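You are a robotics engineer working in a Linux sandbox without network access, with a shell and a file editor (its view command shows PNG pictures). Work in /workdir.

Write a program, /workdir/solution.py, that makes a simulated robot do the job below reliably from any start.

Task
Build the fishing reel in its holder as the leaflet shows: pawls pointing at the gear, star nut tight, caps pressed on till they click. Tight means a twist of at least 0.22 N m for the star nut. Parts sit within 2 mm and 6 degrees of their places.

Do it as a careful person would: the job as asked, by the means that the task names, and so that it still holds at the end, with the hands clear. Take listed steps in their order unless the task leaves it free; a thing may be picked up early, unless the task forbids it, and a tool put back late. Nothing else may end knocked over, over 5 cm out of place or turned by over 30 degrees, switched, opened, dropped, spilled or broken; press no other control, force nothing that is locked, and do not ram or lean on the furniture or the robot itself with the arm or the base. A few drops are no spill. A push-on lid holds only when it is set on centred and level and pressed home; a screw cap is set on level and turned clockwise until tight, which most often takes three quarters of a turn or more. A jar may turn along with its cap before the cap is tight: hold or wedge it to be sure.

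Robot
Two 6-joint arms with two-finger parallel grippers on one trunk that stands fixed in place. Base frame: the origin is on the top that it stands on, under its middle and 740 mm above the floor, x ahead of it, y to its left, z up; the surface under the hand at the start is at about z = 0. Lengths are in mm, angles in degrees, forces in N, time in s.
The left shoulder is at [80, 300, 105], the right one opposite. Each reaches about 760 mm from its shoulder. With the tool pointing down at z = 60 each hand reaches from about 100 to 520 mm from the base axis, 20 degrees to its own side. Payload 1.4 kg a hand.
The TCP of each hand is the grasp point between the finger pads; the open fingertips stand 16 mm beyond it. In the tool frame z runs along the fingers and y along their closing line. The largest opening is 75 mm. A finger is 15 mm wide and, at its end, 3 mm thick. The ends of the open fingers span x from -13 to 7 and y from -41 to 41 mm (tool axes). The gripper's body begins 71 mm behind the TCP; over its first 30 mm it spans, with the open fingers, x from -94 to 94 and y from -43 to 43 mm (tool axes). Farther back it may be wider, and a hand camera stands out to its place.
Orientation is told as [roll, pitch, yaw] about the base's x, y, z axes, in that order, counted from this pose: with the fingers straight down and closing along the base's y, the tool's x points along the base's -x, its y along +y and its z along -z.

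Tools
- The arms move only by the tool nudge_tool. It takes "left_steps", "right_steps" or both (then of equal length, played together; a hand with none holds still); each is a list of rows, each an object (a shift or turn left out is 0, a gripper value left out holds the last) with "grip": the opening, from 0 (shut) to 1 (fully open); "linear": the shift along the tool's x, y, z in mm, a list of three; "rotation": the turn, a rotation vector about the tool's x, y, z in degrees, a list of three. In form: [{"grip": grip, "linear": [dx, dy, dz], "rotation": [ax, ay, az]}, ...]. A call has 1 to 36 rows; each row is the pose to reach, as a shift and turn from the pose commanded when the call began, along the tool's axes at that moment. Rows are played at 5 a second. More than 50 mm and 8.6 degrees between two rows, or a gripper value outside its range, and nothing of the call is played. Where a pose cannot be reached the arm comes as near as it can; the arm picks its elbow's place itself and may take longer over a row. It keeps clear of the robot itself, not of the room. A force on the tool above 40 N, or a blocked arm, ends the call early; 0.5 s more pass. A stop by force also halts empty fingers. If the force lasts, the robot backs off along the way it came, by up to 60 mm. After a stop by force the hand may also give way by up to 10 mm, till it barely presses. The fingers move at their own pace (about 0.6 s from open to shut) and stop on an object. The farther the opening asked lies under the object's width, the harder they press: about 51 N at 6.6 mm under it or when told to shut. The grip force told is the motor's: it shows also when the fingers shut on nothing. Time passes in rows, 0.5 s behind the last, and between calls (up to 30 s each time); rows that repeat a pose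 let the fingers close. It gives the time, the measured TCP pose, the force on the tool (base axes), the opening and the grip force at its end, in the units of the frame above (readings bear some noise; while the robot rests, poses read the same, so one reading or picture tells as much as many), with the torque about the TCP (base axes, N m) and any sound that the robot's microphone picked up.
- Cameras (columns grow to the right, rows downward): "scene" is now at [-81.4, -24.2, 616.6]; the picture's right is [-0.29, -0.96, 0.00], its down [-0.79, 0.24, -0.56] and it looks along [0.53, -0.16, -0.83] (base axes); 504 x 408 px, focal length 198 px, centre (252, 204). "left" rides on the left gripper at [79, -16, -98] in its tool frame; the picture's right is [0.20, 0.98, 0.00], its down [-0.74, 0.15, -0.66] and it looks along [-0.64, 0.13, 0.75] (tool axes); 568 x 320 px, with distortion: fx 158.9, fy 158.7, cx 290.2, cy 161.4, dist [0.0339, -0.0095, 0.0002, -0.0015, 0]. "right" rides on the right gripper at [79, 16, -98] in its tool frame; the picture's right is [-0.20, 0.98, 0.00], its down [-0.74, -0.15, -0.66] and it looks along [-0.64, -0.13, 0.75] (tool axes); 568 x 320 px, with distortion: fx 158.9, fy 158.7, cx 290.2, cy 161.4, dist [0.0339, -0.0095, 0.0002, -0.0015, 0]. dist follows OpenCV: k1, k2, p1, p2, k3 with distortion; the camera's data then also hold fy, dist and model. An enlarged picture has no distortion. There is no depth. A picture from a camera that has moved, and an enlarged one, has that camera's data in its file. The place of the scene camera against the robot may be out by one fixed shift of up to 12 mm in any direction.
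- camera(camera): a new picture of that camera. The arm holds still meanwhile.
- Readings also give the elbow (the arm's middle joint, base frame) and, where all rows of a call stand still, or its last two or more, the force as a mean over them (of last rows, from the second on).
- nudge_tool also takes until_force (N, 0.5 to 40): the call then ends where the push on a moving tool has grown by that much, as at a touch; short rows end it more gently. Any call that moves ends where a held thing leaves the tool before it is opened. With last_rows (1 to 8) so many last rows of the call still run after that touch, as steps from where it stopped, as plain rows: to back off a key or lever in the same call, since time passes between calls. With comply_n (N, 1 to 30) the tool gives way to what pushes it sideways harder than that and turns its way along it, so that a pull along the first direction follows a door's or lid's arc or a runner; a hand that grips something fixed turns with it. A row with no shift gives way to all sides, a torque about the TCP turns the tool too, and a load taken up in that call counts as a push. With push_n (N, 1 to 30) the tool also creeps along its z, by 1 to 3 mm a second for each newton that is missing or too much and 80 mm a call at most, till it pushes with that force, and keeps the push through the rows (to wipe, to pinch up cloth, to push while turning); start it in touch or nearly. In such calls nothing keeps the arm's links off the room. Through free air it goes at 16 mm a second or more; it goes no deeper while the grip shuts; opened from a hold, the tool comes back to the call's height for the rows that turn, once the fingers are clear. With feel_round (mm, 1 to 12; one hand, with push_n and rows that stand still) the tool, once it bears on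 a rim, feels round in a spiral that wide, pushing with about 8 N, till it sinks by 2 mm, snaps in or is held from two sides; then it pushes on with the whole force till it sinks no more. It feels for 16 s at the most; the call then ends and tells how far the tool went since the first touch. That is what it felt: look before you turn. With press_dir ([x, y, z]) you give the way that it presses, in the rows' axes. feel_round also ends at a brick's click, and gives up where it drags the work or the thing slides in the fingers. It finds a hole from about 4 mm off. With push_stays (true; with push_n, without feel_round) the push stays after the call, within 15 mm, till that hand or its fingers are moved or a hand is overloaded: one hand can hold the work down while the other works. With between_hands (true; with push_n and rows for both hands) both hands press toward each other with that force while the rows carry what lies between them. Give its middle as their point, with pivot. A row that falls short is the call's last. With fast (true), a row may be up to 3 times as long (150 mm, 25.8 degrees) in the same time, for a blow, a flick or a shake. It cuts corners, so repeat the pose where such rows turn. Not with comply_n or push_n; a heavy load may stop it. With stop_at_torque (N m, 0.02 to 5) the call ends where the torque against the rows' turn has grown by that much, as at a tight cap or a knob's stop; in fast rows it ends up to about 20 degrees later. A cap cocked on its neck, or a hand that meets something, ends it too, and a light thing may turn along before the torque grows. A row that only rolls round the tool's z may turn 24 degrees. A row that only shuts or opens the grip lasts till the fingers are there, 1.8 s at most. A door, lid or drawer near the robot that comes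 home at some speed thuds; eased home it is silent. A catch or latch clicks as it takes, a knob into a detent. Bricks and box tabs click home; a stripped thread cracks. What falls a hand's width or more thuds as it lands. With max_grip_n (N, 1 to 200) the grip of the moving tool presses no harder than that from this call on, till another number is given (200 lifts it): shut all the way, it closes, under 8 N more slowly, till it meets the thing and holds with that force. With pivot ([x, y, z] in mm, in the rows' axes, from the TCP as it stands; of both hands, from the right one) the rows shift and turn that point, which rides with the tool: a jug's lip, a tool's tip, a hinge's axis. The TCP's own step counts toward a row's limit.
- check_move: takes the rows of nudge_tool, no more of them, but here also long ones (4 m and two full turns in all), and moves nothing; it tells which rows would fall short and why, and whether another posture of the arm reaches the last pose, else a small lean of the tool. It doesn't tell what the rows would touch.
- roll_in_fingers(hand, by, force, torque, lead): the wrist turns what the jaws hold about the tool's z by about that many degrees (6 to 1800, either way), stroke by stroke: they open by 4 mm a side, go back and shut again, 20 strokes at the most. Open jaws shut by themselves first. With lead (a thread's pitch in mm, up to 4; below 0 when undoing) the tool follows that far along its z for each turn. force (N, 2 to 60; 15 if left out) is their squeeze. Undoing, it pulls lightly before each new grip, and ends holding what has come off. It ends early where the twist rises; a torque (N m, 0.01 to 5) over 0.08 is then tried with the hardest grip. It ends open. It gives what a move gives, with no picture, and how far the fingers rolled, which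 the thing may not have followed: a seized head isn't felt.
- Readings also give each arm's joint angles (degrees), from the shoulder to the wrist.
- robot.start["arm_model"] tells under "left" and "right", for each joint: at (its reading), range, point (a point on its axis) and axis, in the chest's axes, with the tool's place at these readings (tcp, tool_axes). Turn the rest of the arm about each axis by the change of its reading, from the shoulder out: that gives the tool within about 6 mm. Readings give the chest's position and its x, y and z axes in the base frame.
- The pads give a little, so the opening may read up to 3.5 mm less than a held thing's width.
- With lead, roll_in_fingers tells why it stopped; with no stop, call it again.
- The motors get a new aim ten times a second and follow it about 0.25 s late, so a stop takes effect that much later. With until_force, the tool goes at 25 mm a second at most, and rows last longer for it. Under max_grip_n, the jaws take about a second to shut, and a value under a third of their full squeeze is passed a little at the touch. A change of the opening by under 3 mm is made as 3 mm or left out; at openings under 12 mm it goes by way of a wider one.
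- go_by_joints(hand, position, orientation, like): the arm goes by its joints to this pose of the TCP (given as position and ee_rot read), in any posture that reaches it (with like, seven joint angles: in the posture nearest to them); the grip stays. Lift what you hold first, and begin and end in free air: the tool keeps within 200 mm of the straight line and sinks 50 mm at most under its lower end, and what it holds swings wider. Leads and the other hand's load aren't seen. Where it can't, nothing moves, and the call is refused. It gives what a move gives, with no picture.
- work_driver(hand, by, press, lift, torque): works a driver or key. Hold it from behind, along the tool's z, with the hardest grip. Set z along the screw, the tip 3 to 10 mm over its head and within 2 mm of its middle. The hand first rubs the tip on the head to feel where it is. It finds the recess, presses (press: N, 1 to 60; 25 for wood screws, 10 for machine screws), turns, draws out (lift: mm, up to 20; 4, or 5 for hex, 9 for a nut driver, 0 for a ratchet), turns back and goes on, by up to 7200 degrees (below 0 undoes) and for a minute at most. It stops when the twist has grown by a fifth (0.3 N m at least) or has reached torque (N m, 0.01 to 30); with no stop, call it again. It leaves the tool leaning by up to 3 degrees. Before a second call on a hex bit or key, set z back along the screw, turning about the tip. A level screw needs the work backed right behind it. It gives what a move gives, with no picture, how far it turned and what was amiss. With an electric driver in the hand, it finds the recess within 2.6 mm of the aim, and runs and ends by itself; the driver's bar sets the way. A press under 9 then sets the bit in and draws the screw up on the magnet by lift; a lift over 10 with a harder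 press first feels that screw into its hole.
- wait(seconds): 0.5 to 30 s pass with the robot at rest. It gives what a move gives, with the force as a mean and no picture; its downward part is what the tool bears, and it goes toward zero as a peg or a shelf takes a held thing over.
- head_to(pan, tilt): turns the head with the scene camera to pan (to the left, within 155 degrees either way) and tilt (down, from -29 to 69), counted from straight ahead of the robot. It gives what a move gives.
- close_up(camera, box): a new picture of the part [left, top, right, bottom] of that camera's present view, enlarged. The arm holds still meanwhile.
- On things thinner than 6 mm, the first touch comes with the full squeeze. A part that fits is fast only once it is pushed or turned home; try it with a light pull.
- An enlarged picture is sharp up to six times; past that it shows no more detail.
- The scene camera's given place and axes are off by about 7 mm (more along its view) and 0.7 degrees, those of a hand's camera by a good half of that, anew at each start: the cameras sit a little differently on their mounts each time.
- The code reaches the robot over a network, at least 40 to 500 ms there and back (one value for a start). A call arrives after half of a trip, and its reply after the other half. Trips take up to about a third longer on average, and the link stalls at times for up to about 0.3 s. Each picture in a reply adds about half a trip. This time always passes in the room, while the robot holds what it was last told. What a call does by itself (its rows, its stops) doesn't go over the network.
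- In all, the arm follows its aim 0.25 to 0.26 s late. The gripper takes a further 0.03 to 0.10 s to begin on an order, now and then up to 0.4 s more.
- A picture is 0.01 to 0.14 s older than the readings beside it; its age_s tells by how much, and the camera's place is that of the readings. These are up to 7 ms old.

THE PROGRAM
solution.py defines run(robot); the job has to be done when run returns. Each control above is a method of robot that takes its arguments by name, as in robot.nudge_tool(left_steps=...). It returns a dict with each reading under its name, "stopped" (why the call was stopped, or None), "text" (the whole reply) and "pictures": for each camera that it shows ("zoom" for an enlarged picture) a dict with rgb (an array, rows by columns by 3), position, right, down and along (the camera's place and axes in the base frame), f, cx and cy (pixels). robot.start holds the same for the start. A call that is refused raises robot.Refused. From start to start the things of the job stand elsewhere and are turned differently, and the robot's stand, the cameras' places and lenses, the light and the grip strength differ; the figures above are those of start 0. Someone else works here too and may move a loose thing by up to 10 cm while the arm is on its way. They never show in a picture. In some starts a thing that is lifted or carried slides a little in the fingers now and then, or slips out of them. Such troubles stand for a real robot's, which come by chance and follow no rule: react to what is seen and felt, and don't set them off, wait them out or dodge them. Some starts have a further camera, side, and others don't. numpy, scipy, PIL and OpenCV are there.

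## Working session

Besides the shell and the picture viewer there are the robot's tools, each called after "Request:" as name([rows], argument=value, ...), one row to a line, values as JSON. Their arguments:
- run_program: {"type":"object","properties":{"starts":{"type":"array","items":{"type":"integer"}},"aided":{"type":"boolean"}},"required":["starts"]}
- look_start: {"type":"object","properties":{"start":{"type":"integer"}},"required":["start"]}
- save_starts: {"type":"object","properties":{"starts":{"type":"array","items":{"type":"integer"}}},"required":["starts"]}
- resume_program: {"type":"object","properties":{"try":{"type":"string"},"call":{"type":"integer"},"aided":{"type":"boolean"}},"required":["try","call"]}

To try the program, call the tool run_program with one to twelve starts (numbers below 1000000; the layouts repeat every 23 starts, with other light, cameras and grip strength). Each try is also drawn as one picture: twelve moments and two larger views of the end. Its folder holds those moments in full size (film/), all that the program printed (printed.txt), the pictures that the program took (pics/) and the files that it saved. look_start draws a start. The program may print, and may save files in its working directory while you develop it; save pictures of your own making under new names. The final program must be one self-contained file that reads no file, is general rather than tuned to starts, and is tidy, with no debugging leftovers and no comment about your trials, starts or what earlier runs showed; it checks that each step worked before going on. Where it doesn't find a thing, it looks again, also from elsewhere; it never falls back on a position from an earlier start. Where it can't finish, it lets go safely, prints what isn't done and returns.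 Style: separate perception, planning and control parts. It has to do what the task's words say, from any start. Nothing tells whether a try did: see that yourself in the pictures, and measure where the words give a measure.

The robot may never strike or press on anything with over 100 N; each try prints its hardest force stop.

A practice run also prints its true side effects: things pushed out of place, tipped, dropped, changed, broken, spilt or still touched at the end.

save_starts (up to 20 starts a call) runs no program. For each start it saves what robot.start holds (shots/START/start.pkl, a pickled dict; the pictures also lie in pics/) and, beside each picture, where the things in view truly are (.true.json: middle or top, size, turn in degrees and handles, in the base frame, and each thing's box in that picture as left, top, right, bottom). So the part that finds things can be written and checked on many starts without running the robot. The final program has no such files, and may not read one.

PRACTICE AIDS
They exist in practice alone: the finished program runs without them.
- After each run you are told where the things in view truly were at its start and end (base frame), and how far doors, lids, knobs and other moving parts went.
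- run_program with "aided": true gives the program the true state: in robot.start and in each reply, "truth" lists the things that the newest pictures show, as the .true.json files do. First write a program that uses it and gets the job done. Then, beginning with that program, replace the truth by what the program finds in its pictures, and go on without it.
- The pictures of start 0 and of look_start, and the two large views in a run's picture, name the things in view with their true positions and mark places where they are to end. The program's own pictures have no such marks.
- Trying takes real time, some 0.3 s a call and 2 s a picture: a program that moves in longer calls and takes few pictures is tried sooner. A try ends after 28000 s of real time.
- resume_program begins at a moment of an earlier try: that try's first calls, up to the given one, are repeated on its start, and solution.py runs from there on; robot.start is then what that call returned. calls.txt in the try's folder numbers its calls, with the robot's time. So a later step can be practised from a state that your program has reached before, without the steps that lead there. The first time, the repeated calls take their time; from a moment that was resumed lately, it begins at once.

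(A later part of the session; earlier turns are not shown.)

```bash
cd /workdir && cat src/70_job.py | head -700
```

```text
# ======================================================================================================
# Control: the steps of the job
# ======================================================================================================

WORST_PLAN = 9.0
TABLE_DROP = 8.0
LIGHT_PUSH, FIRM_PUSH = 3.0, 27.0
SLIDING = (0.7, 0.3, 4.0), (0.7, 6.0, 4.0)
SEEKING = (0, 0), (0, 0), (1.3, 0), (-1.3, 0), (0, 1.3), (0, -1.3), (2.6, 0), (-2.6, 0)
FREE_TWIST, TIGHT_TWIST = 0.14, 0.42


class Stuck(Exception):
    """The job can't go on."""


class Bench:
    """The robot at the table: looking, travelling, taking things up and setting them down."""

    def __init__(self, robot):
        self.robot = robot
        self.scene = Scene()
        self.arms = left, right = [Arm(robot, side) for side in SIDES]
        left.partner, right.partner = right, left
        self.overhead = Camera(robot, "scene")
        self.has_head = "head pan, tilt" in robot.start
        self.last_places, self.vain_searches, self.vain_looks = {}, [], []
        self.taken_from = None

    def room(self, arm, but=()):
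        """The room that an arm has once the other is parked."""
        other = arm.partner.linkage
        return Room(self.scene, arm, other.bulk(other.station(*PARKED)), but)

    def go(self, arm, joints, opening=None):
        """Parks the other arm, and takes an arm to joint readings."""
        if not arm.partner.parked:
            self.park(arm.partner)
        self.travel(arm, joints, opening)

    def park(self, arm, station=PARKED):
        self.travel(arm, arm.linkage.station(*station), may_retreat=not arm.load)

    def travel(self, arm, joints, opening=None, may_retreat=False):
        """Takes an arm to joint readings by a free way. Where there is none, it may first go back as it came."""
        room = Room(self.scene, arm, arm.partner.linkage.bulk(arm.partner.posture.read))
        load = (arm.load.kind.shape, arm.grasp.part) if arm.load else None
        if opening is not None and (opening < arm.gap or room.around_hand(arm.tool, opening) > 2):
            arm.open(opening)
        path = room.route(joints, arm.gap, load)
        if path is not None:
            arm.travel(path, 30.0 if load else 42.0)
            if opening is not None:
                arm.open(opening)
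        elif may_retreat:
            arm.follow(arm.way_back)
            self.travel(arm, joints, opening)
        else:
            arm.posture.shun(joints)
            raise Trouble("no free way for the arm")

    def start(self):
        """Looks over the table with the arms as they stand and with the arms drawn aside."""
        calibrated = [arm.eye.calibrate() for arm in self.arms]
        self.survey()
        for arm, done in zip(self.arms, calibrated):
            if done:
                arm.eye.look_round(self.scene, flat(arm.tool.p) * [0.9, 0.7, 0], 250.0)
            arm.travel(way_out(Room(self.scene, arm, arm.partner.linkage.bulk(arm.partner.posture.read))))
            arm.aim_known = False
            done = done or arm.eye.calibrate()
            arm.travel([arm.linkage.station(*PARKED)])
            if not (done or arm.eye.calibrate()):
                raise Stuck("the fingertips don't show in the hand's camera")
        self.survey()

    def find_holder(self):
        for _ in range(4):
            with contextlib.suppress(*SETBACKS):
                self.search(HOLDER)
                return self.confirm(self.handiest_arm(self.scene.one(HOLDER)), self.scene.one(HOLDER))
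        raise Stuck("the holder doesn't show")

    def handiest_arm(self, thing):
        """The nearer arm, unless only the other one can take a thing."""
        def can_take(arm):
            return thing.kind in HOLDS and first_grasp(self.room(arm), thing) is not None

        arms = sorted(self.arms, key=lambda arm: arm.linkage.reach_to(thing.pose.p))
        return next(filter(can_take, arms), arms[0])

    def survey(self):
        cells = CELLS[::3, ::3].reshape(-1, 3)
        cells = cells[within_reach(cells)]
        blockers = [(MAST, Pose())] + [blocker for arm in self.arms for blocker in arm.posture.blockers()]
        for pan in (-30, 30) if self.has_head else (0,):
            if self.has_head:
                self.robot.head_to(pan=pan, tilt=57)
                pose = camera_pose(self.robot.camera(camera="scene")["pictures"]["scene"])
                pictures = self.overhead.take(pose, cells[cells[:, 1] * np.sign(pan) > -200], 4.5)
            else:
                pictures = self.overhead.take(self.overhead.told, cells, 6.0)
            head = [] if self.has_head else [(HEAD, Pose())]
            self.scene.survey(View.stitched(pictures, camera_pose(pictures[0]), blockers + head))

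    def inspect(self, arm, point, reach=70.0):
        """Goes to look at a place from near by, but not from where a look was in vain; returns the things seen there."""
        def staleness(eye):
            return sum(math.exp(-(norm(eye - old) / 60) ** 2) for old in self.vain_looks) / 2

        joints = viewpoint(self.room(arm), point, reach, staleness)
        if joints is None:
            raise Trouble("no place to look from")
        self.go(arm, joints, 50.0)
        return arm.eye.look_round(self.scene, flat(point), reach)

    def search(self, kind):
        """Looks for a loose thing of a kind till one is known for sure; after all looks the likeliest has to do."""
        for _ in self.looks(kind):
            if any(thing.merit >= SURE for thing in self.scene.loose(kind)):
                return
            self.vain_looks += [arm.tool(arm.eye.mount.p) for arm in self.arms if not arm.parked]
        self.vain_searches.append(kind)
        if not self.scene.loose(kind) or self.vain_searches.count(kind) > 2:
            raise Stuck(f"no {kind.name} is to be seen")
        self.scene.loose(kind)[0].merits[kind] = SURE

    def looks(self, kind):
        """Looks where a kind was last, at what might be it, and all over the table; pauses after each look."""
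        scene, last, visited = self.scene, self.last_places.pop(kind, None), []
        likeliest = last if last is not None else flat(scene.one(HOLDER).pose.p) if scene.one(HOLDER) else np.zeros(3)
        scene.specks = []

        def second_looks():
            specks = sorted(scene.specks, key=lambda speck: norm(speck - likeliest))
            for thing, point in [(thing, thing.middle) for thing in scene.might_be(kind)] + [(None, speck) for speck in specks]:
                if all(norm(flat(point - place)) > 30 for place in visited):
                    visited.append(point)
                    if thing:
                        thing.doubt()
                    yield self.glance(point, 70.0)

        if last is not None:
            self.glance(last)
        yield
        for _ in range(2):
            for reach in () if last is None else (110.0, 110.0):
                yield self.glance(last, reach)
            yield from second_looks()
            scene.searched[:] = False
            for station in (PARKED, ASIDE):
                for arm in self.arms:
                    with contextlib.suppress(Trouble):
                        self.park(arm, station)
                yield self.survey()
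            yield from second_looks()
            if kind in scene.lost and kind not in LARGE_KINDS:
                yield self.look_on_top(kind)
            while (point := scene.least_searched(likeliest)) is not None:
                scene.searched |= np.linalg.norm(CELLS - point, axis=2) < 130
                yield self.glance(point)
                yield from second_looks()
            visited.clear()

    def look_on_top(self, kind):
        """Looks from two sides whether a part has fallen onto one of the large things."""
        bases = [thing for thing in self.scene.things if thing.kind in SHELVES and thing.state != FITTED]
        for base, side in itertools.product(bases, (-45, 45)):
            arm = min(self.arms, key=lambda arm: arm.linkage.reach_to(base.pose.p))
            point = base.pose.p + side * heading(arm.linkage.direction_to(base.pose.p) + 90) + 60 * UP
            joints = steep_viewpoint(self.room(arm), point)
            if joints is not None:
                self.go(arm, joints, FULL_OPENING)
                arm.eye.look_on_top(self.scene, base, kind)

    def glance(self, point, reach=170.0):
        for arm in sorted(self.arms, key=lambda arm: abs(arm.linkage.reach_to(point) - 350)):
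            with contextlib.suppress(*SETBACKS):
                return self.inspect(arm, point, reach)

    def confirm(self, arm, thing):
        """Goes to look at a thing from near by, and returns it as it is found there."""
        reach = 70.0 + thing.kind.shape.radius / 2
        looker = arm if viewpoint(self.room(arm), thing.middle, reach) is not None else arm.partner
        try:
            seen = self.inspect(looker, thing.middle, reach)
        except Trouble:
            thing.merits[thing.kind.upright] *= 0.9
            raise
        if looker is not arm:
            self.park(looker)
        seen = [other for other in self.scene.loose(thing.kind) if other in seen and other.merit >= SURE]
        if not seen:
            self.forget(thing)
            raise Trouble(f"the {thing.kind.name} isn't where it was")
        thing = min(seen, key=lambda other: norm(other.pose.p - thing.pose.p))
        if thing.kind.upright in self.scene.lost and len(lies_of(thing.kind)) > 1:
            self.tell_lie(arm, thing)
        if thing.kind in HOLDS:
            arm.open(HOLDS[thing.kind][0].width + 12)
        return thing

    def tell_lie(self, arm, thing):
        """Looks from right above whether a thing stands upright, or how it lies."""
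        joints = steep_viewpoint(self.room(arm), thing.middle)
        if joints is not None:
            self.go(arm, joints, 60.0)
            if view := arm.eye.view(thing.middle + (thing.kind.shape.radius + 8) * round_directions(8), 5.0):
                kind, fit = best_lie(view.moved(arm.tool), thing, self.scene.neighbours(thing))
                if fit.score > 0.25:
                    thing.kind, thing.pose = kind, Pose(flat(fit.pose.p) + thing.pose.p[2] * UP, rot_z(fit.pose.yaw))

    def sight(self, arm, thing, zoom=4.0, **options):
        """Finds a known thing again from where the hand is."""
        view = arm.eye.view(thing.middle + min(thing.kind.shape.radius + 6, 60) * round_directions(8), zoom)
        others = self.scene.neighbours(thing) + ([arm.load.placed] if arm.load else [])
        return view and arm.eye.insist(view, thing, others, **options)

    def hidden(self, arm, thing):
        """The share of a thing that its neighbours hide from a hand's camera."""
        others = [other.placed for other in self.scene.near(thing.pose.p, 100, [thing])]
        return hidden_share(*thing.placed, arm.tool(arm.eye.mount.p), others)

    def pick(self, arm, thing, grasp):
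        """Takes a thing up and finds how it sits in the fingers."""
        hold, shape = grasp.hold, thing.kind.shape
        zoom = 4.5 if shape.radius < 30 else 2.5
        above, target = hold.clearance(thing.kind), thing.pose @ grasp.part.inverse()
        near = min(above, 40.0) - 6

        def failure(reason):
            arm.posture.shun(arm.posture.nearest_joints(target)[0])
            return Trouble(f"the {thing.kind.name} {reason}")

        self.go(arm, arm.posture.nearest_joints(target.raised(above))[0], grasp.opening)
        for height, lower, play in ((above, near, 3.0), (near, 4.0, 1.0)):
            if not self.sight(arm, thing, zoom, play=play) and (height == above or self.hidden(arm, thing) < 0.5):
                raise failure("isn't where it was")
            target = thing.pose @ grasp.part.inverse()
            if not arm.settle(target.raised(height), within=grasp.spare / 2, tries=2):
                raise failure("can't be reached this way")
            arm.slide(target.raised(lower))
        touched = hold.floor is not None and arm.touch_down(target.raised(hold.floor - hold.height))
        if touched:
            arm.posture.felt(lowest_point(hand_shape(round(arm.gap)), arm.tool), thing.pose.p[2] + hold.floor)
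        if not touched or hold.height > hold.floor:
            arm.settle(target, within=1.0, tries=2)
        else:
            arm.relax()
        if not arm.close(hold):
            arm.open(grasp.opening)
            arm.slide(arm.tool.raised(above))
            raise failure("isn't between the fingers")
        part = arm.tool.inverse() @ thing.pose
        part = part.turned(turn_onto(part.axis, part.axis * [1, 0, 1]), part((0, 0, hold.height + 4)))
        grasp.part = part.shifted([0, -part((0, 0, hold.height + 4))[1], 0])
        arm.load, arm.grasp, thing.state, self.taken_from = thing, grasp, HELD, thing.pose.p
        arm.slide(arm.tool.raised(12))
        self.check_load(arm, (1.5, 0.4, 0.4 if touched else 0.9), (0.7, 0.7, 5))

    def check_load(self, arm, shift=(0.3, 0.15, 0.15), turn=(0.3, 0.3, 1.0), view=None):
        """Looks how the load sits in the fingers now."""
        kind, grasp = arm.load.kind, arm.grasp
        view = view or self.grip_view(arm)
        others = [(other.kind.shape, arm.tool.inverse() @ other.pose) for other in self.scene.near(arm.tool.p, 50)]
        fit, slid = (arm.eye.held(view, kind, grasp.part, *doubt, others) for doubt in ((shift, turn), SLIDING))
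        if slid.score > max(fit.score + 0.12, 0.3):
            grasp.part = slid.pose
        elif fit.score > 0.2:
            grasp.part = fit.pose
        arm.load.pose = arm.tool @ grasp.part

    def grip_view(self, arm):
        shape = arm.load.kind.shape
        return arm.eye.view(arm.tool([(0, 0, FINGERTIP)]), 4.0 if shape.radius < 30 else 2.0)

    def forget(self, thing):
        """Gives up the idea of where a thing is; it will be looked for around there first."""
        self.scene.things = [other for other in self.scene.things if other is not thing]
        self.scene.lost.add(thing.kind.upright)
        self.last_places[thing.kind.upright] = flat(thing.pose.p)

    def put_aside(self, arm):
        """Sets the load down on some free place, or where it was taken from if that is better for it."""
        spots = free_spots(self.scene, arm.load, arm.linkage, arm.load.pose.p)
        spots.insert(0 if arm.load.kind is WASHER else len(spots), self.taken_from)
        for spot in spots:
            if settings_of(self.room(arm), arm.load.kind, arm.grasp, Pose(spot), 10, TABLE_DROP, turns=ALL_WAYS):
                return self.set_down(arm, Pose(spot), ALL_WAYS)
        if norm(flat(arm.load.pose.p - self.taken_from)) > 20:
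            raise Stuck(f"there is no free place for the {arm.load.kind.name}")
        return self.put_under(arm)

    def put_under(self, arm):
        """Sets the load down on what is right under it."""
        arm.lower(arm.tool.raised(-arm.load.pose.p[2] - 3))
        arm.relax()
        thing = arm.load
        self.let_go(arm, LOOSE, thing.pose.p[2] + thing.kind.shape.height)
< truncated lines 301-424 >
...rm.open(opening)
        arm.slide(arm.tool.raised(max(clear_of + 6 - arm.tool((0, 0, FINGERTIP))[2], 5)), 12.0)
        arm.grasp = None


class Builder(Bench):
    """Fits the parts one after the other."""

    def __init__(self, robot):
        super().__init__(robot)
        self.fitted, self.fitter = {}, None
        self.twist, self.tight_grips = 0.0, 0

    def seat_pose(self, seat):
        return self.scene.one(seat.base).pose @ seat.pose

    def approach(self, seat):
        """How far above its seat a part is clear of all that is built."""
        return seat.rise if seat.base is HOLDER else HOLDER_TOP + SPINDLE_TOP - self.seat_pose(seat).p[2]

    def built(self, but):
        """The things that sit on other seats than one: the plate square in its pocket, the others centred on their pins."""
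        for seat, thing in self.fitted.items():
            place = self.seat_pose(seat)
            if seat is not but and seat.base is HOLDER:
                thing.pose = Pose(thing.pose.p, rot_z(place.yaw + np.clip(wrap(thing.pose.yaw - place.yaw), -1, 1)))
            elif seat is not but:
                thing.pose = Pose(place.p, thing.pose.R)
        return [thing for seat, thing in self.fitted.items() if seat is not but]

    def best_plan(self, thing, seat, leans):
        """The arm that can best bring a thing to a seat, with cost and grasp; or None."""
        plans = [(plan_move(self.room(arm), thing, self.seat_pose(seat), self.approach(seat), seat.drop, leans), arm)
                 for arm in self.arms if thing.kind is seat.kind]
        plans = [(arm, *plan) for plan, arm in plans if plan and plan[0] < WORST_PLAN]
        return min(plans, key=lambda plan: plan[1], default=None)

    def fetch(self, seat):
        """Gets a part for a seat into a hand that can fit it; a hand that leans far has to do only where no other can."""
        for leans in (LEANS,) if seat.kind is WASHER else (UPRIGHT_LEANS, LEANS):
            for _ in range(8):
                self.search(seat.kind)
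                known = self.scene.loose(seat.kind)[:seat.kind.count]
                plans = {thing: self.best_plan(thing, seat, leans) for thing in known if thing.merit > 0.8 * known[0].merit}
                thing = min(plans, key=lambda thing: plans[thing][1] if plans[thing] else WORST_PLAN)
                arm = plans[thing][0] if plans[thing] else self.handiest_arm(thing)
                thing = self.confirm(arm, thing)
                plan = self.best_plan(thing, seat, leans)
                if plan and plan[0] is arm:
                    self.pick(arm, thing, plan[2])
                    return arm
                if not plan and not any(self.prepare(one, thing, seat, leans) for one in (arm, arm.partner)):
                    break
        self.forget(thing)
        raise Trouble(f"the {seat.kind.name} can't be brought to its place")

    def prepare(self, arm, thing, seat, leans):
        """Takes one step toward having a thing stand so that it can be fitted; tells whether there was such a step."""
        goal = self.seat_pose(seat).p
        if thing.kind is not seat.kind:
            return self.stand_up(arm, thing, goal)
        return self.make_handy(arm, thing, goal, lambda pose: self.best_plan(Thing(seat.kind, pose), seat, leans))

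    def sight_seat(self, arm, seat):
        """Looks at the load, the holder and the thing that carries the seat."""
        holder, base = self.scene.one(HOLDER), self.scene.one(seat.base)
        near = arm.eye.view(arm.tool([(0, 0, FINGERTIP)]), 4.0 if seat.kind.shape.radius < 30 else 2.0)
        views = (arm.eye.view([holder.middle - ahead * unit(flat(arm.tool.R[:, 0]))], 1.8) for ahead in (0, 60, 120))
        wide = next(filter(None, views), None)
        if wide is None:
            raise Trouble("the holder is out of sight")
        if arm.load:
            self.check_load(arm, view=near)
            for view in (near, wide):
                view.blockers.append((arm.load.kind.shape, arm.grasp.part))
        built = self.built(seat)
        seated = [self.fitted[seat]] if seat in self.fitted and not arm.load else []
        found = arm.eye.insist(wide, holder, [thing.placed for thing in seated + built], 0.25, play=holder.unsure / 2, yaw_play=0.5)
        holder.unsure = 0.4
        if base is not holder:
            for thing in [thing for thing in built if thing is base or thing.kind is SPOOL and thing.turned]:
                others = [other.placed for other in seated + built if other is not thing]
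                found = arm.eye.follow(wide, thing, others, 0.2, 0.7, 2.0) or found
            pile = {thing: base.pose.inverse() @ thing.pose for thing in self.built(seat) if thing.pose.p[2] >= base.pose.p[2]}
            whole = Shape(Placed(thing.kind.shape, pose) for thing, pose in pile.items())
            found = arm.eye.follow(near, base, [thing.placed for thing in seated], 0.2, 0.7, 1.0, shape=whole) or found
            for thing in pile.keys() - {base}:
                thing.pose = base.pose @ pile[thing]
        if not found:
            raise Trouble(f"the {base.kind.name} doesn't show")

    def insert(self, arm, seat):
        """Brings the load over its seat, lines it up by sight and lowers it."""
        kind, over = arm.load.kind, self.approach(seat)
        setting = settings_of(self.room(arm), kind, arm.grasp, self.seat_pose(seat), over, seat.drop, slack=1.0)
        if setting is None:
            raise Trouble(f"the {kind.name} has to be taken anew")

        def tool(height):
            return (self.seat_pose(seat) @ Pose(R=rot_z(setting.turn))).raised(height) @ arm.grasp.part.inverse()

        def line_up(pose, **options):
            if not arm.settle(pose, arm.grasp.part.p, **options):
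                raise Trouble(f"the {kind.name} can't be lined up")

        def sinks(depth, trial):
            arm.slide(tool(max(seat.rise - depth, setting.short - 1)).shifted(trial), 3.0, free=False)
            return seat.rise - self.height_over(arm, seat) > 0.7 * depth - 1.4

        self.go(arm, arm.posture.nearest_joints(tool(over + 15))[0])
        if over > seat.rise + 1:
            self.sight_seat(arm, seat)
            line_up(tool(over + 8), within=2.5, tries=1)
            arm.slide(tool(seat.rise + 12), 15.0)
        arm.clicks = 0
        for attempt, (ahead, aside) in enumerate(SEEKING):
            for height in (7, 2.5) if attempt == 0 else (2.5,):
                self.sight_seat(arm, seat)
                arm.slide(tool(seat.rise + height))
            self.sight_seat(arm, seat)
            trial = flat(arm.tool.R @ [ahead, aside, 0])
            line_up(tool(seat.rise + 2).shifted(trial))
            if all(sinks(depth, trial) for depth in (7, 12) if depth == 7 or depth <= seat.rise - setting.short + 1):
                break
            arm.slide(tool(seat.rise + 4), free=False)
        else:
            raise Trouble(f"the {kind.name} won't go on")
        self.fitted[seat] = arm.load
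        if kind is NUT:
            return arm.press(arm.tool.raised(-10), 5.0)
        lowered = arm.lower(tool(setting.short))
        if seat.firm:
            arm.press(tool(setting.short), FIRM_PUSH, 0.0 if setting.short else 8.0)
        elif not setting.short or not lowered and self.height_over(arm, seat) > seat.drop + 3:
            arm.press(tool(setting.short), LIGHT_PUSH if self.height_over(arm, seat) < 3 else FIRM_PUSH / 2)
        arm.relax()
        thing = arm.load
        self.let_go(arm, FITTED, self.seat_pose(seat).p[2] + max(seat.rise, kind.shape.height + setting.short))
        thing.pose, thing.unsure = self.seat_pose(seat) @ Pose(R=rot_z(setting.turn)), 1.0

    def see_home(self, arm, seat):
        """Looks whether a part sits on its seat, and presses it down while it doesn't."""
        thing = self.fitted[seat]
        for tries_left in (2, 1, 0):
            off = self.measure(arm, seat)
            home = off.p[2] < 4.5 and arm.clicks if seat.kind in CLICKING else off.p[2] < (1.3 if seat.firm else 2.5)
            straight = seat.kind is not PAWL or abs(off.yaw) < 3
            if home and straight or not tries_left:
                break
            if home:
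                self.straighten(arm, seat, off.yaw)
            else:
                self.press_home(arm, seat, thing)
        if not home and (off.p[2] > 3.5 or seat.kind in CLICKING):
            raise Stuck(f"the {seat.kind.name} doesn't go home")
        thing.pose = Pose(self.seat_pose(seat).p, thing.pose.R)

    def straighten(self, arm, seat, turned):
        """Grips a pawl on its pin and turns it back."""
        pawl = self.fitted[seat]
        pawl.pose = Pose(self.seat_pose(seat).p + 1.5 * UP, pawl.pose.R)
        plan = plan_move(self.room(arm, [pawl]), pawl, self.seat_pose(seat).raised(1.5), 0, 0)
        if plan:
            grasp = plan[1]
            tool = pawl.pose @ grasp.part.inverse()
            self.go(arm, arm.posture.nearest_joints(tool.raised(14))[0], grasp.opening)
            self.sight_seat(arm, seat)
            tool = Pose(self.seat_pose(seat).p + 1.5 * UP, pawl.pose.R) @ grasp.part.inverse()
            for height in (8, 0):
                arm.settle(tool.raised(height), within=0.6)
            arm.close(grasp.hold)
            arm.slide(arm.tool.turned(rot_z(-turned), self.seat_pose(seat).p), free=False)
            arm.open(grasp.opening)
            arm.slide(arm.tool.raised(14))

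    def press_home(self, arm, seat, thing):
        """Presses on a part from above with the fingertips."""
        place = Pose(self.seat_pose(seat).p, thing.pose.R)
        clear = max(seat.rise - seat.kind.shape.height, seat.drop, thing.pose.p[2] - place.p[2]) + 8
        tool = plan_press(self.room(arm, [thing]), seat.kind, place, clear)
        if tool is None:
            raise Stuck(f"the {seat.kind.name} can't be pressed home")
        self.go(arm, arm.posture.nearest_joints(tool.raised(clear))[0], PRESSING_GAPS[seat.kind])
        self.sight_seat(arm, seat)
        arm.settle(tool.raised(clear - 4), within=0.8)
        arm.lower(tool)
        arm.press(tool, FIRM_PUSH if seat.firm else FIRM_PUSH / 2, 8.0)
        arm.relax()
        arm.slide(tool.raised(clear), 12.0)

    def measure(self, arm, seat):
        """Looks how a part sits, from elsewhere if need be; returns its pose in its seat's frame."""
        thing = self.fitted[seat]
        place = Pose(self.seat_pose(seat).p, thing.pose.R)
        others = [other.placed for other in self.scene.things if other.state == FITTED and other is not thing]

        def hidden(eye):
            return hidden_share(thing.kind.shape, place, eye, others)

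        for distance in (None, 70.0, 120.0):
            joints = distance and viewpoint(self.room(arm), thing.middle, distance, hidden)
            if joints is not None:
                self.go(arm, joints, 50.0)
            if distance or hidden(arm.tool(arm.eye.mount.p)) < 0.5:
                self.sight_seat(arm, seat)
                fit = arm.eye.seated(thing.kind, Pose(self.seat_pose(seat).p, place.R), seat.rise + 2, others)
                if fit.score > GOOD_FIT:
                    thing.pose = Pose(flat(self.seat_pose(seat).p) + fit.pose.p[2] * UP, rot_z(fit.pose.yaw))
                    return self.seat_pose(seat).inverse() @ fit.pose
        self.forget(self.fitted.pop(seat))
        raise Trouble(f"the {seat.kind.name} isn't on its seat")

    def height_over(self, arm, seat):
        return arm.load.pose.p[2] - self.seat_pose(seat).p[2]

    def screw_on(self, arm, seat):
        """Turns the nut stroke by stroke, till it is tight in two grips."""
        nut = self.fitted[seat]
        for _ in range(40):
            if not arm.load:
                arm = self.fitter = max(self.arms, key=lambda one: spanner_grasp(self.room(one), nut)[0] + 40 * (one is arm))
                self.grip_nut(arm, seat, nut)
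            self.tight_grips = self.tight_grips + 1 if self.stroke(arm, seat) else 0
            arm.relax()
            nut.pose, nut.state = Pose(flat(self.seat_pose(seat).p) + nut.pose.p[2] * UP, rot_z(nut.pose.yaw)), FITTED
            arm.load = None
            arm.open(62)
            if self.tight_grips == 2:
                self.scene.one(SPOOL).turned = True
                arm.slide(arm.tool.raised(35), 12.0)
                if self.measure(arm, seat).p[2] > 2.5:
                    raise Stuck("the star nut jams on the thread")
                return
        raise Stuck("the star nut doesn't get tight")

    def stroke(self, arm, seat):
        """Turns the nut as far as the wrist allows, by short steps once it resists; tells whether it got tight."""
        axis = self.seat_pose(seat).p
        tool = Pose(flat(axis) + (arm.load.pose.p[2] - 1) * UP, rot_z(arm.load.pose.yaw)) @ arm.grasp.part.inverse()
        left, twists = free_swing(self.room(arm), tool, axis, arm.gap), [0.0, 0.0]
        arm.slide(tool, free=False, push=5.0)
        while left > 0 and min(twists[-2:]) < TIGHT_TWIST and twists[-1] < 1.5 * TIGHT_TWIST:
            snug = self.twist > FREE_TWIST
            step = min(left, 3 if snug else 24 if self.height_over(arm, seat) < 2.5 else 75)
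            tool = tool.raised(arm.tool.p[2] - 0.3 - tool.p[2])
            if not arm.swing(tool, axis, -step, 5.0, **{} if snug else {"stop_at_torque": 0.3}):
                self.twist = TIGHT_TWIST
                return False
            tool, left = tool.turned(rot_z(-step), axis), left - step
            twists.append(arm.twist)
            self.twist = max(arm.twist, 0.9 * self.twist)
        return twists[-1] >= TIGHT_TWIST

    def grip_nut(self, arm, seat, nut):
        """Swings the open hand back over the nut, and grips it across its points."""
        for _ in range(3):
            axis, yaw = nut.pose.p, nut.pose.yaw
            grasp = spanner_grasp(self.room(arm), nut)[1]
            above = (nut.pose @ grasp.part.inverse()).raised(6)
            if norm(flat(arm.tool.p - axis)) > 15:
                self.go(arm, arm.posture.nearest_joints(above.raised(30))[0], 62)
            angle = arm.posture.read[5] - arm.posture.nearest_joints(above)[0][5]
            arm.slide(above.turned(rot_z(-angle), axis), opening=62)
            arm.swing(above.turned(rot_z(-angle), axis), axis, angle)
            self.measure(arm, seat)
            nut.pose = Pose(nut.pose.p, rot_z(yaw + wrap(nut.pose.yaw - yaw, NUT.period)))
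            if abs(wrap(nut.pose.yaw - yaw)) < 8 and norm(flat(arm.tool.p - axis)) < 15:
                break
        else:
            raise Trouble("the star nut can't be gripped")
        arm.slide(nut.pose @ grasp.part.inverse(), opening=52)
        arm.settle(nut.pose @ grasp.part.inverse(), within=0.8, tries=2)
        arm.close(grasp.hold)
        part = arm.tool.inverse() @ nut.pose
        grasp.part = part.shifted([0, -part.p[1], 0])
        arm.load, arm.grasp, nut.state = nut, grasp, HELD
```

```bash
cd /workdir && sed -n 298,428p src/70_job.py; echo ......; sed -n 700,760p src/70_job.py
```

```text
        arm.relax()
        thing = arm.load
        self.let_go(arm, LOOSE, thing.pose.p[2] + thing.kind.shape.height)
        self.forget(thing)

    def carry_to(self, arm, thing, spots, suits=lambda pose: True):
        """Sets a thing down on the first of some spots where that can be done, turned so that it suits."""
        room = self.room(arm)
        if first_grasp(room, thing) is None:
            return False
        for spot in spots:
            turns = with_twins(thing.kind, [turn for turn in thing.kind.yaws(45) if suits(Pose(spot, rot_z(turn)))])
            plan = turns and plan_move(room, thing, Pose(spot), 10, 0, LONG_LEANS, turns)
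            if plan:
                self.pick(arm, thing, plan[1])
                self.set_down(arm, Pose(spot), turns)
                return True
        return False

    def draw(self, arm, thing, least, most):
        """Draws a thing over the table, stroke by stroke, till its reach is within bounds; tells if there was a stroke."""
        def beyond():
            return max(least - arm.linkage.reach_to(thing.pose.p), arm.linkage.reach_to(thing.pose.p) - most)

        failed = []
        for count in range(8):
            left, room = beyond(), self.room(arm, [thing])
            stroke = thing.kind in DRAWN and left > 0 and plan_stroke(room, thing, min(left + 20, 45.0), failed)
            if not stroke:
                return count > 0
            if not self.drag(arm, thing, stroke):
                break
            if beyond() > left - 6:
                failed.append(stroke.style)
        return True

    def drag(self, arm, thing, stroke):
        """Makes a stroke on a thing; tells whether the thing is found again after it."""
        self.go(arm, arm.posture.nearest_joints(stroke.poses(thing)[0].raised(STROKE_CLEARANCE))[0], 0.0)
        for height in (14, 7):
            if not self.sight(arm, thing, 3.5):
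                raise Trouble(f"the {thing.kind.name} isn't where it was")
            arm.settle(stroke.poses(thing)[0].raised(height), within=1.5, tries=2)
        for tool in stroke.poses(thing)[::2]:
            arm.slide(tool, 5.0, free=False, push=LIGHT_PUSH)
        arm.slide(arm.tool.raised(20), free=False)
        thing.pose, thing.unsure = thing.pose.shifted(0.6 * stroke.shift), 12.0
        return bool(self.sight(arm, thing, 3.0, yaw_play=15.0))

    def in_the_way(self, arm, thing):
        """The loose thing that most keeps a hand from taking or drawing a thing, or None."""
        loose = [other for other in self.scene.near(thing.pose.p, 260, [thing]) if other.state == LOOSE and other.kind is not WASHER]
        grasp = first_grasp(self.room(arm, loose), thing)
        stroke = None if grasp else plan_stroke(self.room(arm, loose + [thing]), thing)
        tools = [thing.pose @ grasp.part.inverse()] if grasp else stroke.poses(thing) if stroke else []
        shapes = hand_shape(round(grasp.opening) if grasp else 0), camera_shape(arm.linkage.sign)

        def distance(other):
            points = other.pose(other.kind.shape.cloud)
            return min([FAR] + [shape.distances(tool.inverse()(points)).min() for tool in tools for shape in shapes])

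        return min((other for other in loose if distance(other) < 25), key=distance, default=None)

    def make_handy(self, arm, thing, goal, suits=lambda pose: True, away_from=None, depth=0):
        """Takes one step toward having a thing where it suits: draws it along, carries it, or clears its neighbour away.

        Tells whether there was such a step.
        """
        def spots(reach):
            return free_spots(self.scene, thing, arm.linkage, goal, reach, away_from)[:6]

        reach = arm.linkage.reach_to(thing.pose.p)
        bounds = min(reach + 25, CRAMPED_REACH), max(reach - 25, SHORTEST_STROKE_REACH)
        if (self.draw(arm, thing, 0.0, EASY_REACH) or self.carry_to(arm, thing, spots(320), suits)
                or reach > 590 and self.carry_to(arm, thing, spots(480))
                or first_grasp(self.room(arm), thing) is None and self.draw(arm, thing, *bounds)):
            return True
        blocker = self.in_the_way(arm, thing)
        if blocker is None or depth > 2:
            stroke = None if first_grasp(self.room(arm), thing) else plan_freeing(self.room(arm, [thing]), thing)
            if stroke and not self.drag(arm, thing, stroke):
                self.forget(thing)
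            return bool(stroke)
        helper = self.handiest_arm(blocker)
        return self.make_handy(helper, self.confirm(helper, blocker), goal, away_from=thing.pose.p, depth=depth + 1)

    def stand_up(self, arm, thing, goal):
        """Takes one step toward having a tipped part upright: raises it by about a quarter turn, or lays it handy for that.

        Tells whether there was such a step.
        """
        room = self.room(arm)
        grasp = righting_grasp(room, thing)
        if grasp is None:
            return self.make_handy(arm, thing, goal, lambda pose: righting_grasp(room, Thing(thing.kind, pose)))
        self.pick(arm, thing, grasp)
        room, spots = self.room(arm), free_spots(self.scene, thing, arm.linkage, goal)[:4]
        for (kind, raised), spot in itertools.product(raised_grasps(thing.kind, grasp), spots):
            if settings_of(room, kind, raised, Pose(spot), 10, 0, turns=ALL_WAYS):
                thing.kind, arm.grasp = kind, raised
                self.set_down(arm, Pose(spot), ALL_WAYS)
                self.forget(thing)
                return True
        raise Trouble(f"the {thing.kind.name} can't be stood up")

    def set_down(self, arm, place, turns=None):
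        """Sets the load down on the table."""
        setting = settings_of(self.room(arm), arm.load.kind, arm.grasp, place, 10, TABLE_DROP, turns=turns, slack=1.0)
        if setting is None:
            raise Trouble(f"the {arm.load.kind.name} can't be set down")
        place = place @ Pose(R=rot_z(setting.turn))
        self.go(arm, arm.posture.nearest_joints(place.raised(18) @ arm.grasp.part.inverse())[0])
        self.check_load(arm)
        tool = place @ arm.grasp.part.inverse()
        arm.slide(tool.raised(6))
        arm.touch_down(tool.raised(3), 12.0 - setting.short)
        arm.relax()
        thing = arm.load
        self.let_go(arm, LOOSE, place.p[2] + thing.kind.shape.height)
        thing.pose, thing.unsure = thing.pose.raised(place.p[2] - thing.pose.p[2]), 3.0

    def let_go(self, arm, state, clear_of):
        """Opens the fingers and draws the hand straight up till its fingertips are above some height."""
        thing, opening = arm.load, arm.grasp.hold.width + 7
        thing.pose, thing.state = thing.pose.levelled(), state
        arm.load = None
        arm.open(opening)
        arm.slide(arm.tool.raised(max(clear_of + 6 - arm.tool((0, 0, FINGERTIP))[2], 5)), 12.0)
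        arm.grasp = None


......

    def fit(self, seat):
        """Fits one part, and begins again where a step goes wrong."""
        slipped, self.vain_looks = False, []
        for arm in self.arms:
            arm.posture.shunned.clear()
        for _ in range(30):
            try:
                for arm in [arm for arm in self.arms if arm.load]:
                    self.recover(arm, seat, slipped)
                if seat not in self.fitted:
                    self.fitter = self.fetch(seat)
                    self.insert(self.fitter, seat)
                return (self.screw_on if seat.kind is NUT else self.see_home)(self.fitter, seat)
            except SETBACKS as trouble:
                print("Once more:", trouble)
                slipped = isinstance(trouble, Slip)
        raise Stuck(f"the {seat.kind.name} isn't fitted")

    def recover(self, arm, seat, slipped):
        """Frees a hand after a trouble. A part that slipped out right over its seat may be on it."""
        thing, place = arm.load, self.seat_pose(seat)
        over_seat = thing.kind is seat.kind and norm(flat(thing.pose.p - place.p)) < 6
        if slipped or seat in self.fitted:
            arm.load = None
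            if over_seat:
                height = np.clip(thing.pose.p[2] - place.p[2], 0, seat.rise)
                self.fitted[seat], thing.state, thing.pose = thing, FITTED, Pose(place.p + height * UP, rot_z(thing.pose.yaw))
            else:
                self.forget(thing)
            arm.open(arm.grasp.hold.width + 7)
        arm.slide(arm.tool.raised(max(place.p[2] + seat.rise + 12 - thing.pose.p[2], 12) if over_seat else 12), free=False)
        if arm.load:
            self.put_aside(arm)

    def finish(self):
        """Sets down what is still in a hand, right below it if nowhere else, and draws the arms aside."""
        for arm in sorted(self.arms, key=lambda arm: arm.load is None):
            for step in (self.put_aside, self.put_aside, self.put_under):
                with contextlib.suppress(Trouble, Stuck):
                    if arm.load:
                        step(arm)
            with contextlib.suppress(Trouble):
                self.park(arm)


def run(robot):
    builder, done = Builder(robot), 0
    try:
        builder.start()
        builder.find_holder()
        for seat in STEPS:
            builder.fit(seat)
            done = max(done, SEATS.index(seat) + 1)
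        print("The reel is built.")
    except (Stuck, *SETBACKS) as reason:
        print(f"Stopped: {reason}. Not done:", ", ".join(seat.kind.name for seat in SEATS[done:]))
    finally:
        builder.finish()
```

```bash
cd /workdir && cat src/45_hand_eye.py
```

```text
# ======================================================================================================
# Perception: where a hand truly is, and what its camera sees
# ======================================================================================================

JOINT_ERRORS = np.array([0.35, 0.35, 0.4, 2.8, 1.8, 1.6])
ERROR_DRIFT = np.array([0.04, 0.06, 0.06, 0.3, 0.2, 0.2, 0.8, 0.8, 1.0])
STRAY = np.array([0.4, 0.4, 0.4, 0.7, 0.5, 0.5, 5.0, 5.0, 5.0])
GOOD_FIT = 0.4


class Posture:
    """An arm's joint readings, and a running estimate of how far the true joints and the true tool are off them.

    The tool's position is read rightly where the arm starts; its orientation isn't.
    """

    def __init__(self, side, start):
        self.linkage = Linkage(side)
        self.read = self.gap = None
        self.shunned = []
        self.note(start)
        effect = np.vstack([np.eye(6), -self.linkage.twist(self.read, self.linkage.tool(self.read).p)[:3]]) * JOINT_ERRORS
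        self.errors, self.covariance = np.zeros(9), effect @ effect.T + np.diag((1.5 * ERROR_DRIFT) ** 2)

    def note(self, reply):
        side = self.linkage.side
        roll, pitch, yaw = reply[side + "_ee_rot"]
        read = self.linkage.solve(Pose(reply[side + "_position"], rot_z(yaw) @ rot_y(pitch) @ rot_x(roll) @ TOOL_DOWN))[0]
        if self.read is not None:
            change = np.abs(read - self.read).max()
            self.covariance = self.covariance + np.diag(ERROR_DRIFT ** 2) * min(change / 60 + 0.02 * (change > 0.1), 1.0)
        self.read, self.gap = read, float(reply[side + "_finger_gap"])

    @property
    def tool(self):
        return self.tool_at(self.read)

    def tool_at(self, read):
        return self.linkage.tool(read + self.errors[:6]).shifted(self.errors[6:])

    def nearest_joints(self, tool):
        """The readings that bring the tool nearest to a pose, and how much room they have to the arm's limits."""
        joints, short = self.linkage.solve(tool.shifted(-self.errors[6:]))
        joints = joints - self.errors[:6]
        room = min((joints - LOWEST_JOINTS).min(), (HIGHEST_JOINTS - joints).min(), joints[2] - FOREARM_BEND, min(-2 * short, 1.5 - short))
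        return np.clip(joints, LOWEST_JOINTS + 1, HIGHEST_JOINTS - 1), room

    def shun(self, *readings):
        """Notes joint readings that the arm didn't get to or past."""
        self.shunned += [self.linkage.tool(read) for read in readings]

    def effect_at(self, point):
        return np.hstack([self.linkage.twist(self.read + self.errors[:6], point), np.eye(6)[:, :3]])

    def unsure_at(self, point):
        effect = self.effect_at(point)[:2]
        return math.sqrt(np.linalg.eigvalsh(effect @ self.covariance @ effect.T)[-1])

    def felt(self, point, height):
        """Takes in that a point of the hand touches something at a known height."""
        effect = self.effect_at(point)[2]
        gain = self.covariance @ effect / (effect @ self.covariance @ effect + 0.3 ** 2)
        self.errors = self.errors + gain * (height - point[2])
        self.covariance = self.covariance - np.outer(gain, effect @ self.covariance)

    def blockers(self):
        """The arm, for views of other cameras."""
        return [(Shape(self.linkage.links(self.read + self.errors[:6])), Pose()), (hand_shape(round(self.gap)), self.tool),
                (camera_shape(self.linkage.sign), self.tool)]


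class HandEye:
    """A hand's camera. Its views are told in the tool's frame."""

    def __init__(self, robot, posture):
        self.posture = posture
        self.camera = Camera(robot, posture.linkage.side)
        self.mount = posture.tool.inverse() @ self.camera.told

    def view(self, points, zoom):
        """A view of some points of the base frame, or None if they are out of sight."""
        pictures = self.camera.take(self.posture.tool @ self.mount, points, zoom)
        if not pictures:
            return None
        return View.stitched(pictures, self.mount, [(hand_shape(round(self.posture.gap, 1)), Pose())])

    def calibrate(self):
        """Finds the camera's true place on the hand from the fingertips in its picture; tells if it could."""
        hand = hand_shape(round(self.posture.gap, 1))
        view = self.view(self.posture.tool([(x, y, z) for x, z in ((0, 25), (0, -25)) for y in (-55, 55)]), 3.0)
        view.blockers = []
        doubt = Doubt(spread(8, 0.4), about=self.mount.p)
        poses = [Pose(depth * self.mount.axis) for depth in range(-20, 21, 4)]
        coarse = view.shrunk(0.5)
        fits = [refine([coarse], hand, pose, Pose(), doubt)
                for pose in slide_search(coarse, hand, poses, 15, keep=5, in_plane=False)]
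        if not fits:
            return False
        fit = refine([view], hand, max(fits, key=lambda fit: fit.score).pose, Pose(), doubt, widths=(2, 1.2, 1), spacing=3)
        if fit.score > 0.4:
            self.mount = fit.pose.inverse() @ self.mount
        return fit.score > 0.4

    def follow(self, view, thing, others=(), least=0.3, play=None, yaw_play=3.0, finest=8.0, astray=False, shape=None):
        """Finds a known thing in a view, by its own shape or another, and returns its pose in the tool's frame or None.

        This corrects both the thing's place and the idea of where the hand is, which may have gone astray.
        """
        shape, posture = shape or thing.kind.shape, self.posture
        covariance = posture.covariance + astray * np.diag(STRAY ** 2)
        world = view.moved(posture.tool)
        middle, general, in_depth = sight_errors(world, shape, thing.pose, others)
        about, effect = thing.pose.inverse()(middle), posture.effect_at(middle)
        play = max(thing.unsure, 1.0) if play is None else play
        own = spread((play, play, 0.01), (0.01, 0.01, 40.0 if shape.marks and thing.turned else yaw_play))
        total = effect @ covariance @ effect.T + own + general
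        reach = np.clip(2 + 3 * math.sqrt(np.linalg.eigvalsh(total[:3, :3])[-1]), 4, 30 if astray else 45)
        total += in_depth
        turns = np.arange(-2 * yaw_play, 2 * yaw_play + 1, 6.0) if thing.kind.period and yaw_play > 5 else [0.0]
        ray, depths = unit(middle - world.pose.p), np.arange(-15, 16, 5.0) if astray else [0.0]
        poses = [thing.pose.turned(rot_z(turn)).shifted(depth * ray) for turn in turns for depth in depths]
        fit = locate(world, shape, poses, reach, Doubt(total, about), others, thing.pose, finest, thing.turned, not astray)
        off = np.concatenate([fit.pose(about) - middle, rotation_vector(fit.pose.R @ thing.pose.R.T)])
        pull = np.linalg.solve(total, off)
        if fit.score < least or fit.count < 15 or off @ pull > 80 * fit.score ** 2:
            return None
        if reach > 10 and thing.kind not in LARGE_KINDS and painted_share(world, thing.kind, fit.pose) < 0.5:
            return None
        seen_at = posture.tool.inverse() @ fit.pose
        gain = covariance @ effect.T @ np.linalg.inv(total)
        posture.errors = posture.errors - gain @ off
        posture.covariance = covariance - gain @ (total - np.linalg.inv(fit.information)) @ gain.T
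        moved = own @ pull
        thing.pose = thing.pose.turned(rot_z(moved[5]), middle).shifted(flat(moved))
        thing.unsure = min(thing.unsure, max(2.0, posture.unsure_at(thing.middle)))
        thing.turned &= shape is not thing.kind.shape
        return seen_at

    def insist(self, view, thing, others, least=0.3, **options):
        """Follows a thing; before a poor fit is taken, a good one is looked for farther off."""
        for bar, astray in ((GOOD_FIT, False), (GOOD_FIT, True), (least, False)):
            if seen_at := self.follow(view, thing, others, bar, astray=astray, **options):
                return seen_at
        return None

    def look_round(self, scene, point, reach):
        """Brings the scene up to date around a point: finds the known things again, and notes new ones."""
        zoom = float(np.clip(norm(self.posture.tool(self.mount.p) - point) / reach, 2.5, 4.5))
        view = self.view([point + share * reach * way for way in round_directions(12) for share in (0.1, 0.6, 1)], zoom)
        if view is None:
            return []
        self.clear_cells(scene, view, point, reach)
        world = view.moved(self.posture.tool)
        seen = [thing for thing in scene.near(point, reach) if thing.kind is not LEAFLET and thing.state != FITTED
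                and len(world.outline(*thing.placed)[0]) > 6]
        poses = {}
        for thing in sorted(seen, key=lambda thing: (thing.kind not in LARGE_KINDS, -thing.merit)):
            others = [other.placed for other in scene.near(thing.pose.p, 120, [thing]) if other.unsure < 3]
            if thing.kind in (HOLDER, PLATE) and norm(flat(thing.pose.p - point)) < 40 and not scene.one(PLATE, FITTED):
                thing.pose = right_way_round(world, thing.kind, thing.pose, others)
            if thing.kind in LARGE_KINDS or thing.merit >= SURE:
                poses[thing] = self.follow(view, thing, others, 0.35 if thing.kind in LARGE_KINDS else 0.5, finest=4.0)
        confirmed = [thing for thing in poses if poses[thing]]
        finder = Finder(view.moved(self.posture.tool))
        finder.explain(FEET, Pose(), 8)
        for thing in scene.near(point, reach + 200):
            if thing.kind is REST and any(washer not in confirmed for washer in scene.resting_washers):
                continue
            if thing in confirmed:
                finder.explain(thing.kind.shape, self.posture.tool @ poses[thing], 2)
            elif thing.state != LOOSE and thing.kind is not REST or thing.kind in LARGE_KINDS and thing not in seen:
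                finder.explain(*thing.placed, 8)
        scene.drop_absent(finder, confirmed)
        for kind in LARGE_KINDS:
            if scene.one(kind) in [None] + [thing for thing in seen if thing not in confirmed and thing.state == LOOSE]:
                sighting = finder.large(kind, point, reach)
                if sighting and sighting.merit > 0.3:
                    confirmed.append(self.take_in(scene, sighting))
                    finder.explain(kind.shape, sighting.pose)
        for sighting in finder.small(scene.small_kinds, lambda place: norm(flat(place - point)) < reach + 20):
            confirmed.append(self.take_in(scene, sighting))
        scene.map_clutter()
        scene.note_specks(finder, 0.5)
        return confirmed

    def look_on_top(self, scene, base, kind):
        """Notes a part of a kind that lies on a large thing, or on what is built on that."""
        view = self.view(base.middle + 95 * round_directions(12), 3.0)
        pile = [base] + [thing for thing in scene.near(base.pose.p, 90) if thing.state == FITTED]
        if view and self.insist(view, base, [thing.placed for thing in pile[1:]], 0.25, play=base.unsure):
            world, others = view.moved(self.posture.tool), [thing.placed for thing in pile]
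            found = [find_on_top(world, kind, thing, others) for thing in pile if thing.kind in SHELVES]
            best = max(filter(None, found), key=lambda sighting: sighting.merit, default=None)
            if best and best.merit >= SURE:
                self.take_in(scene, best)

    def take_in(self, scene, sighting):
        return scene.take_in(sighting, math.hypot(2.0, self.posture.unsure_at(sighting.pose.p)), True)

    def clear_cells(self, scene, view, point, reach):
        colours = Finder(view.moved(self.posture.tool)).from_above(CELLS)
        near = np.hypot(*(CELLS - point)[..., :2].transpose(2, 0, 1)) < reach + 50
        scene.bare |= ndimage.binary_erosion(colours == TABLE, iterations=2) & near & scene.on_table

    def seated(self, kind, place, rise, others):
        """Fits a thing that sits on a pin, at its place or somewhere above it."""
        shape, heights = kind.shape, np.arange(-2, rise + 1, 2.0)
        view = self.view([place.p + z * UP for z in (0, shape.height + rise)], 4.5 if shape.radius < 30 else 2.0)
        if view is None:
            return Fit(place, 0.0, 0.0)
        view = view.moved(self.posture.tool).around(np.concatenate([place.raised(z)(shape.corners) for z in (-2, rise)]), 5, 5.0)
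        doubt = Doubt(spread((0.6, 0.6, 2), (1, 1, 8)))
        turns = {NUT: (0, -15, 15, 30), PAWL: (0, -20, 20)}.get(kind, (0,))
        poses = [place.raised(z).turned(rot_z(turn)) for z in heights for turn in turns]
        fits = [refine([view], shape, pose, pose, doubt, others, (4.0, 2.0, 1.2), 4.0) for pose in poses]
        best = max(fits, key=lambda fit: fit.score * math.sqrt(fit.count))
        if best.score < 0.5:
            best.score *= painted_share(view, kind, best.pose)
        return best

    def held(self, view, kind, expected, shift, turn, others):
        """Fits a thing between the fingers. Its doubt is told along the hand's way, the closing line and its own axis."""
        way = unit(np.cross([0, 1, 0], expected.axis))
        axes = np.array([way, np.cross(expected.axis, way), expected.axis]).T
        about, own = expected.inverse()([0, 0, 10]), spread(shift, turn, axes)
        total = own + sight_errors(view, kind.shape, expected, others)[2]
        fit = locate(view, kind.shape, [expected], 2 + 2 * max(shift), Doubt(total, about), others, expected, 8.0)
        off = np.concatenate([fit.pose(about) - expected(about), rotation_vector(fit.pose.R @ expected.R.T)])
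        moved = own @ np.linalg.solve(total, off)
        return Fit(expected.turned(rotation(moved[3:]), expected(about)).shifted(moved[:3]), fit.score, fit.count)
```

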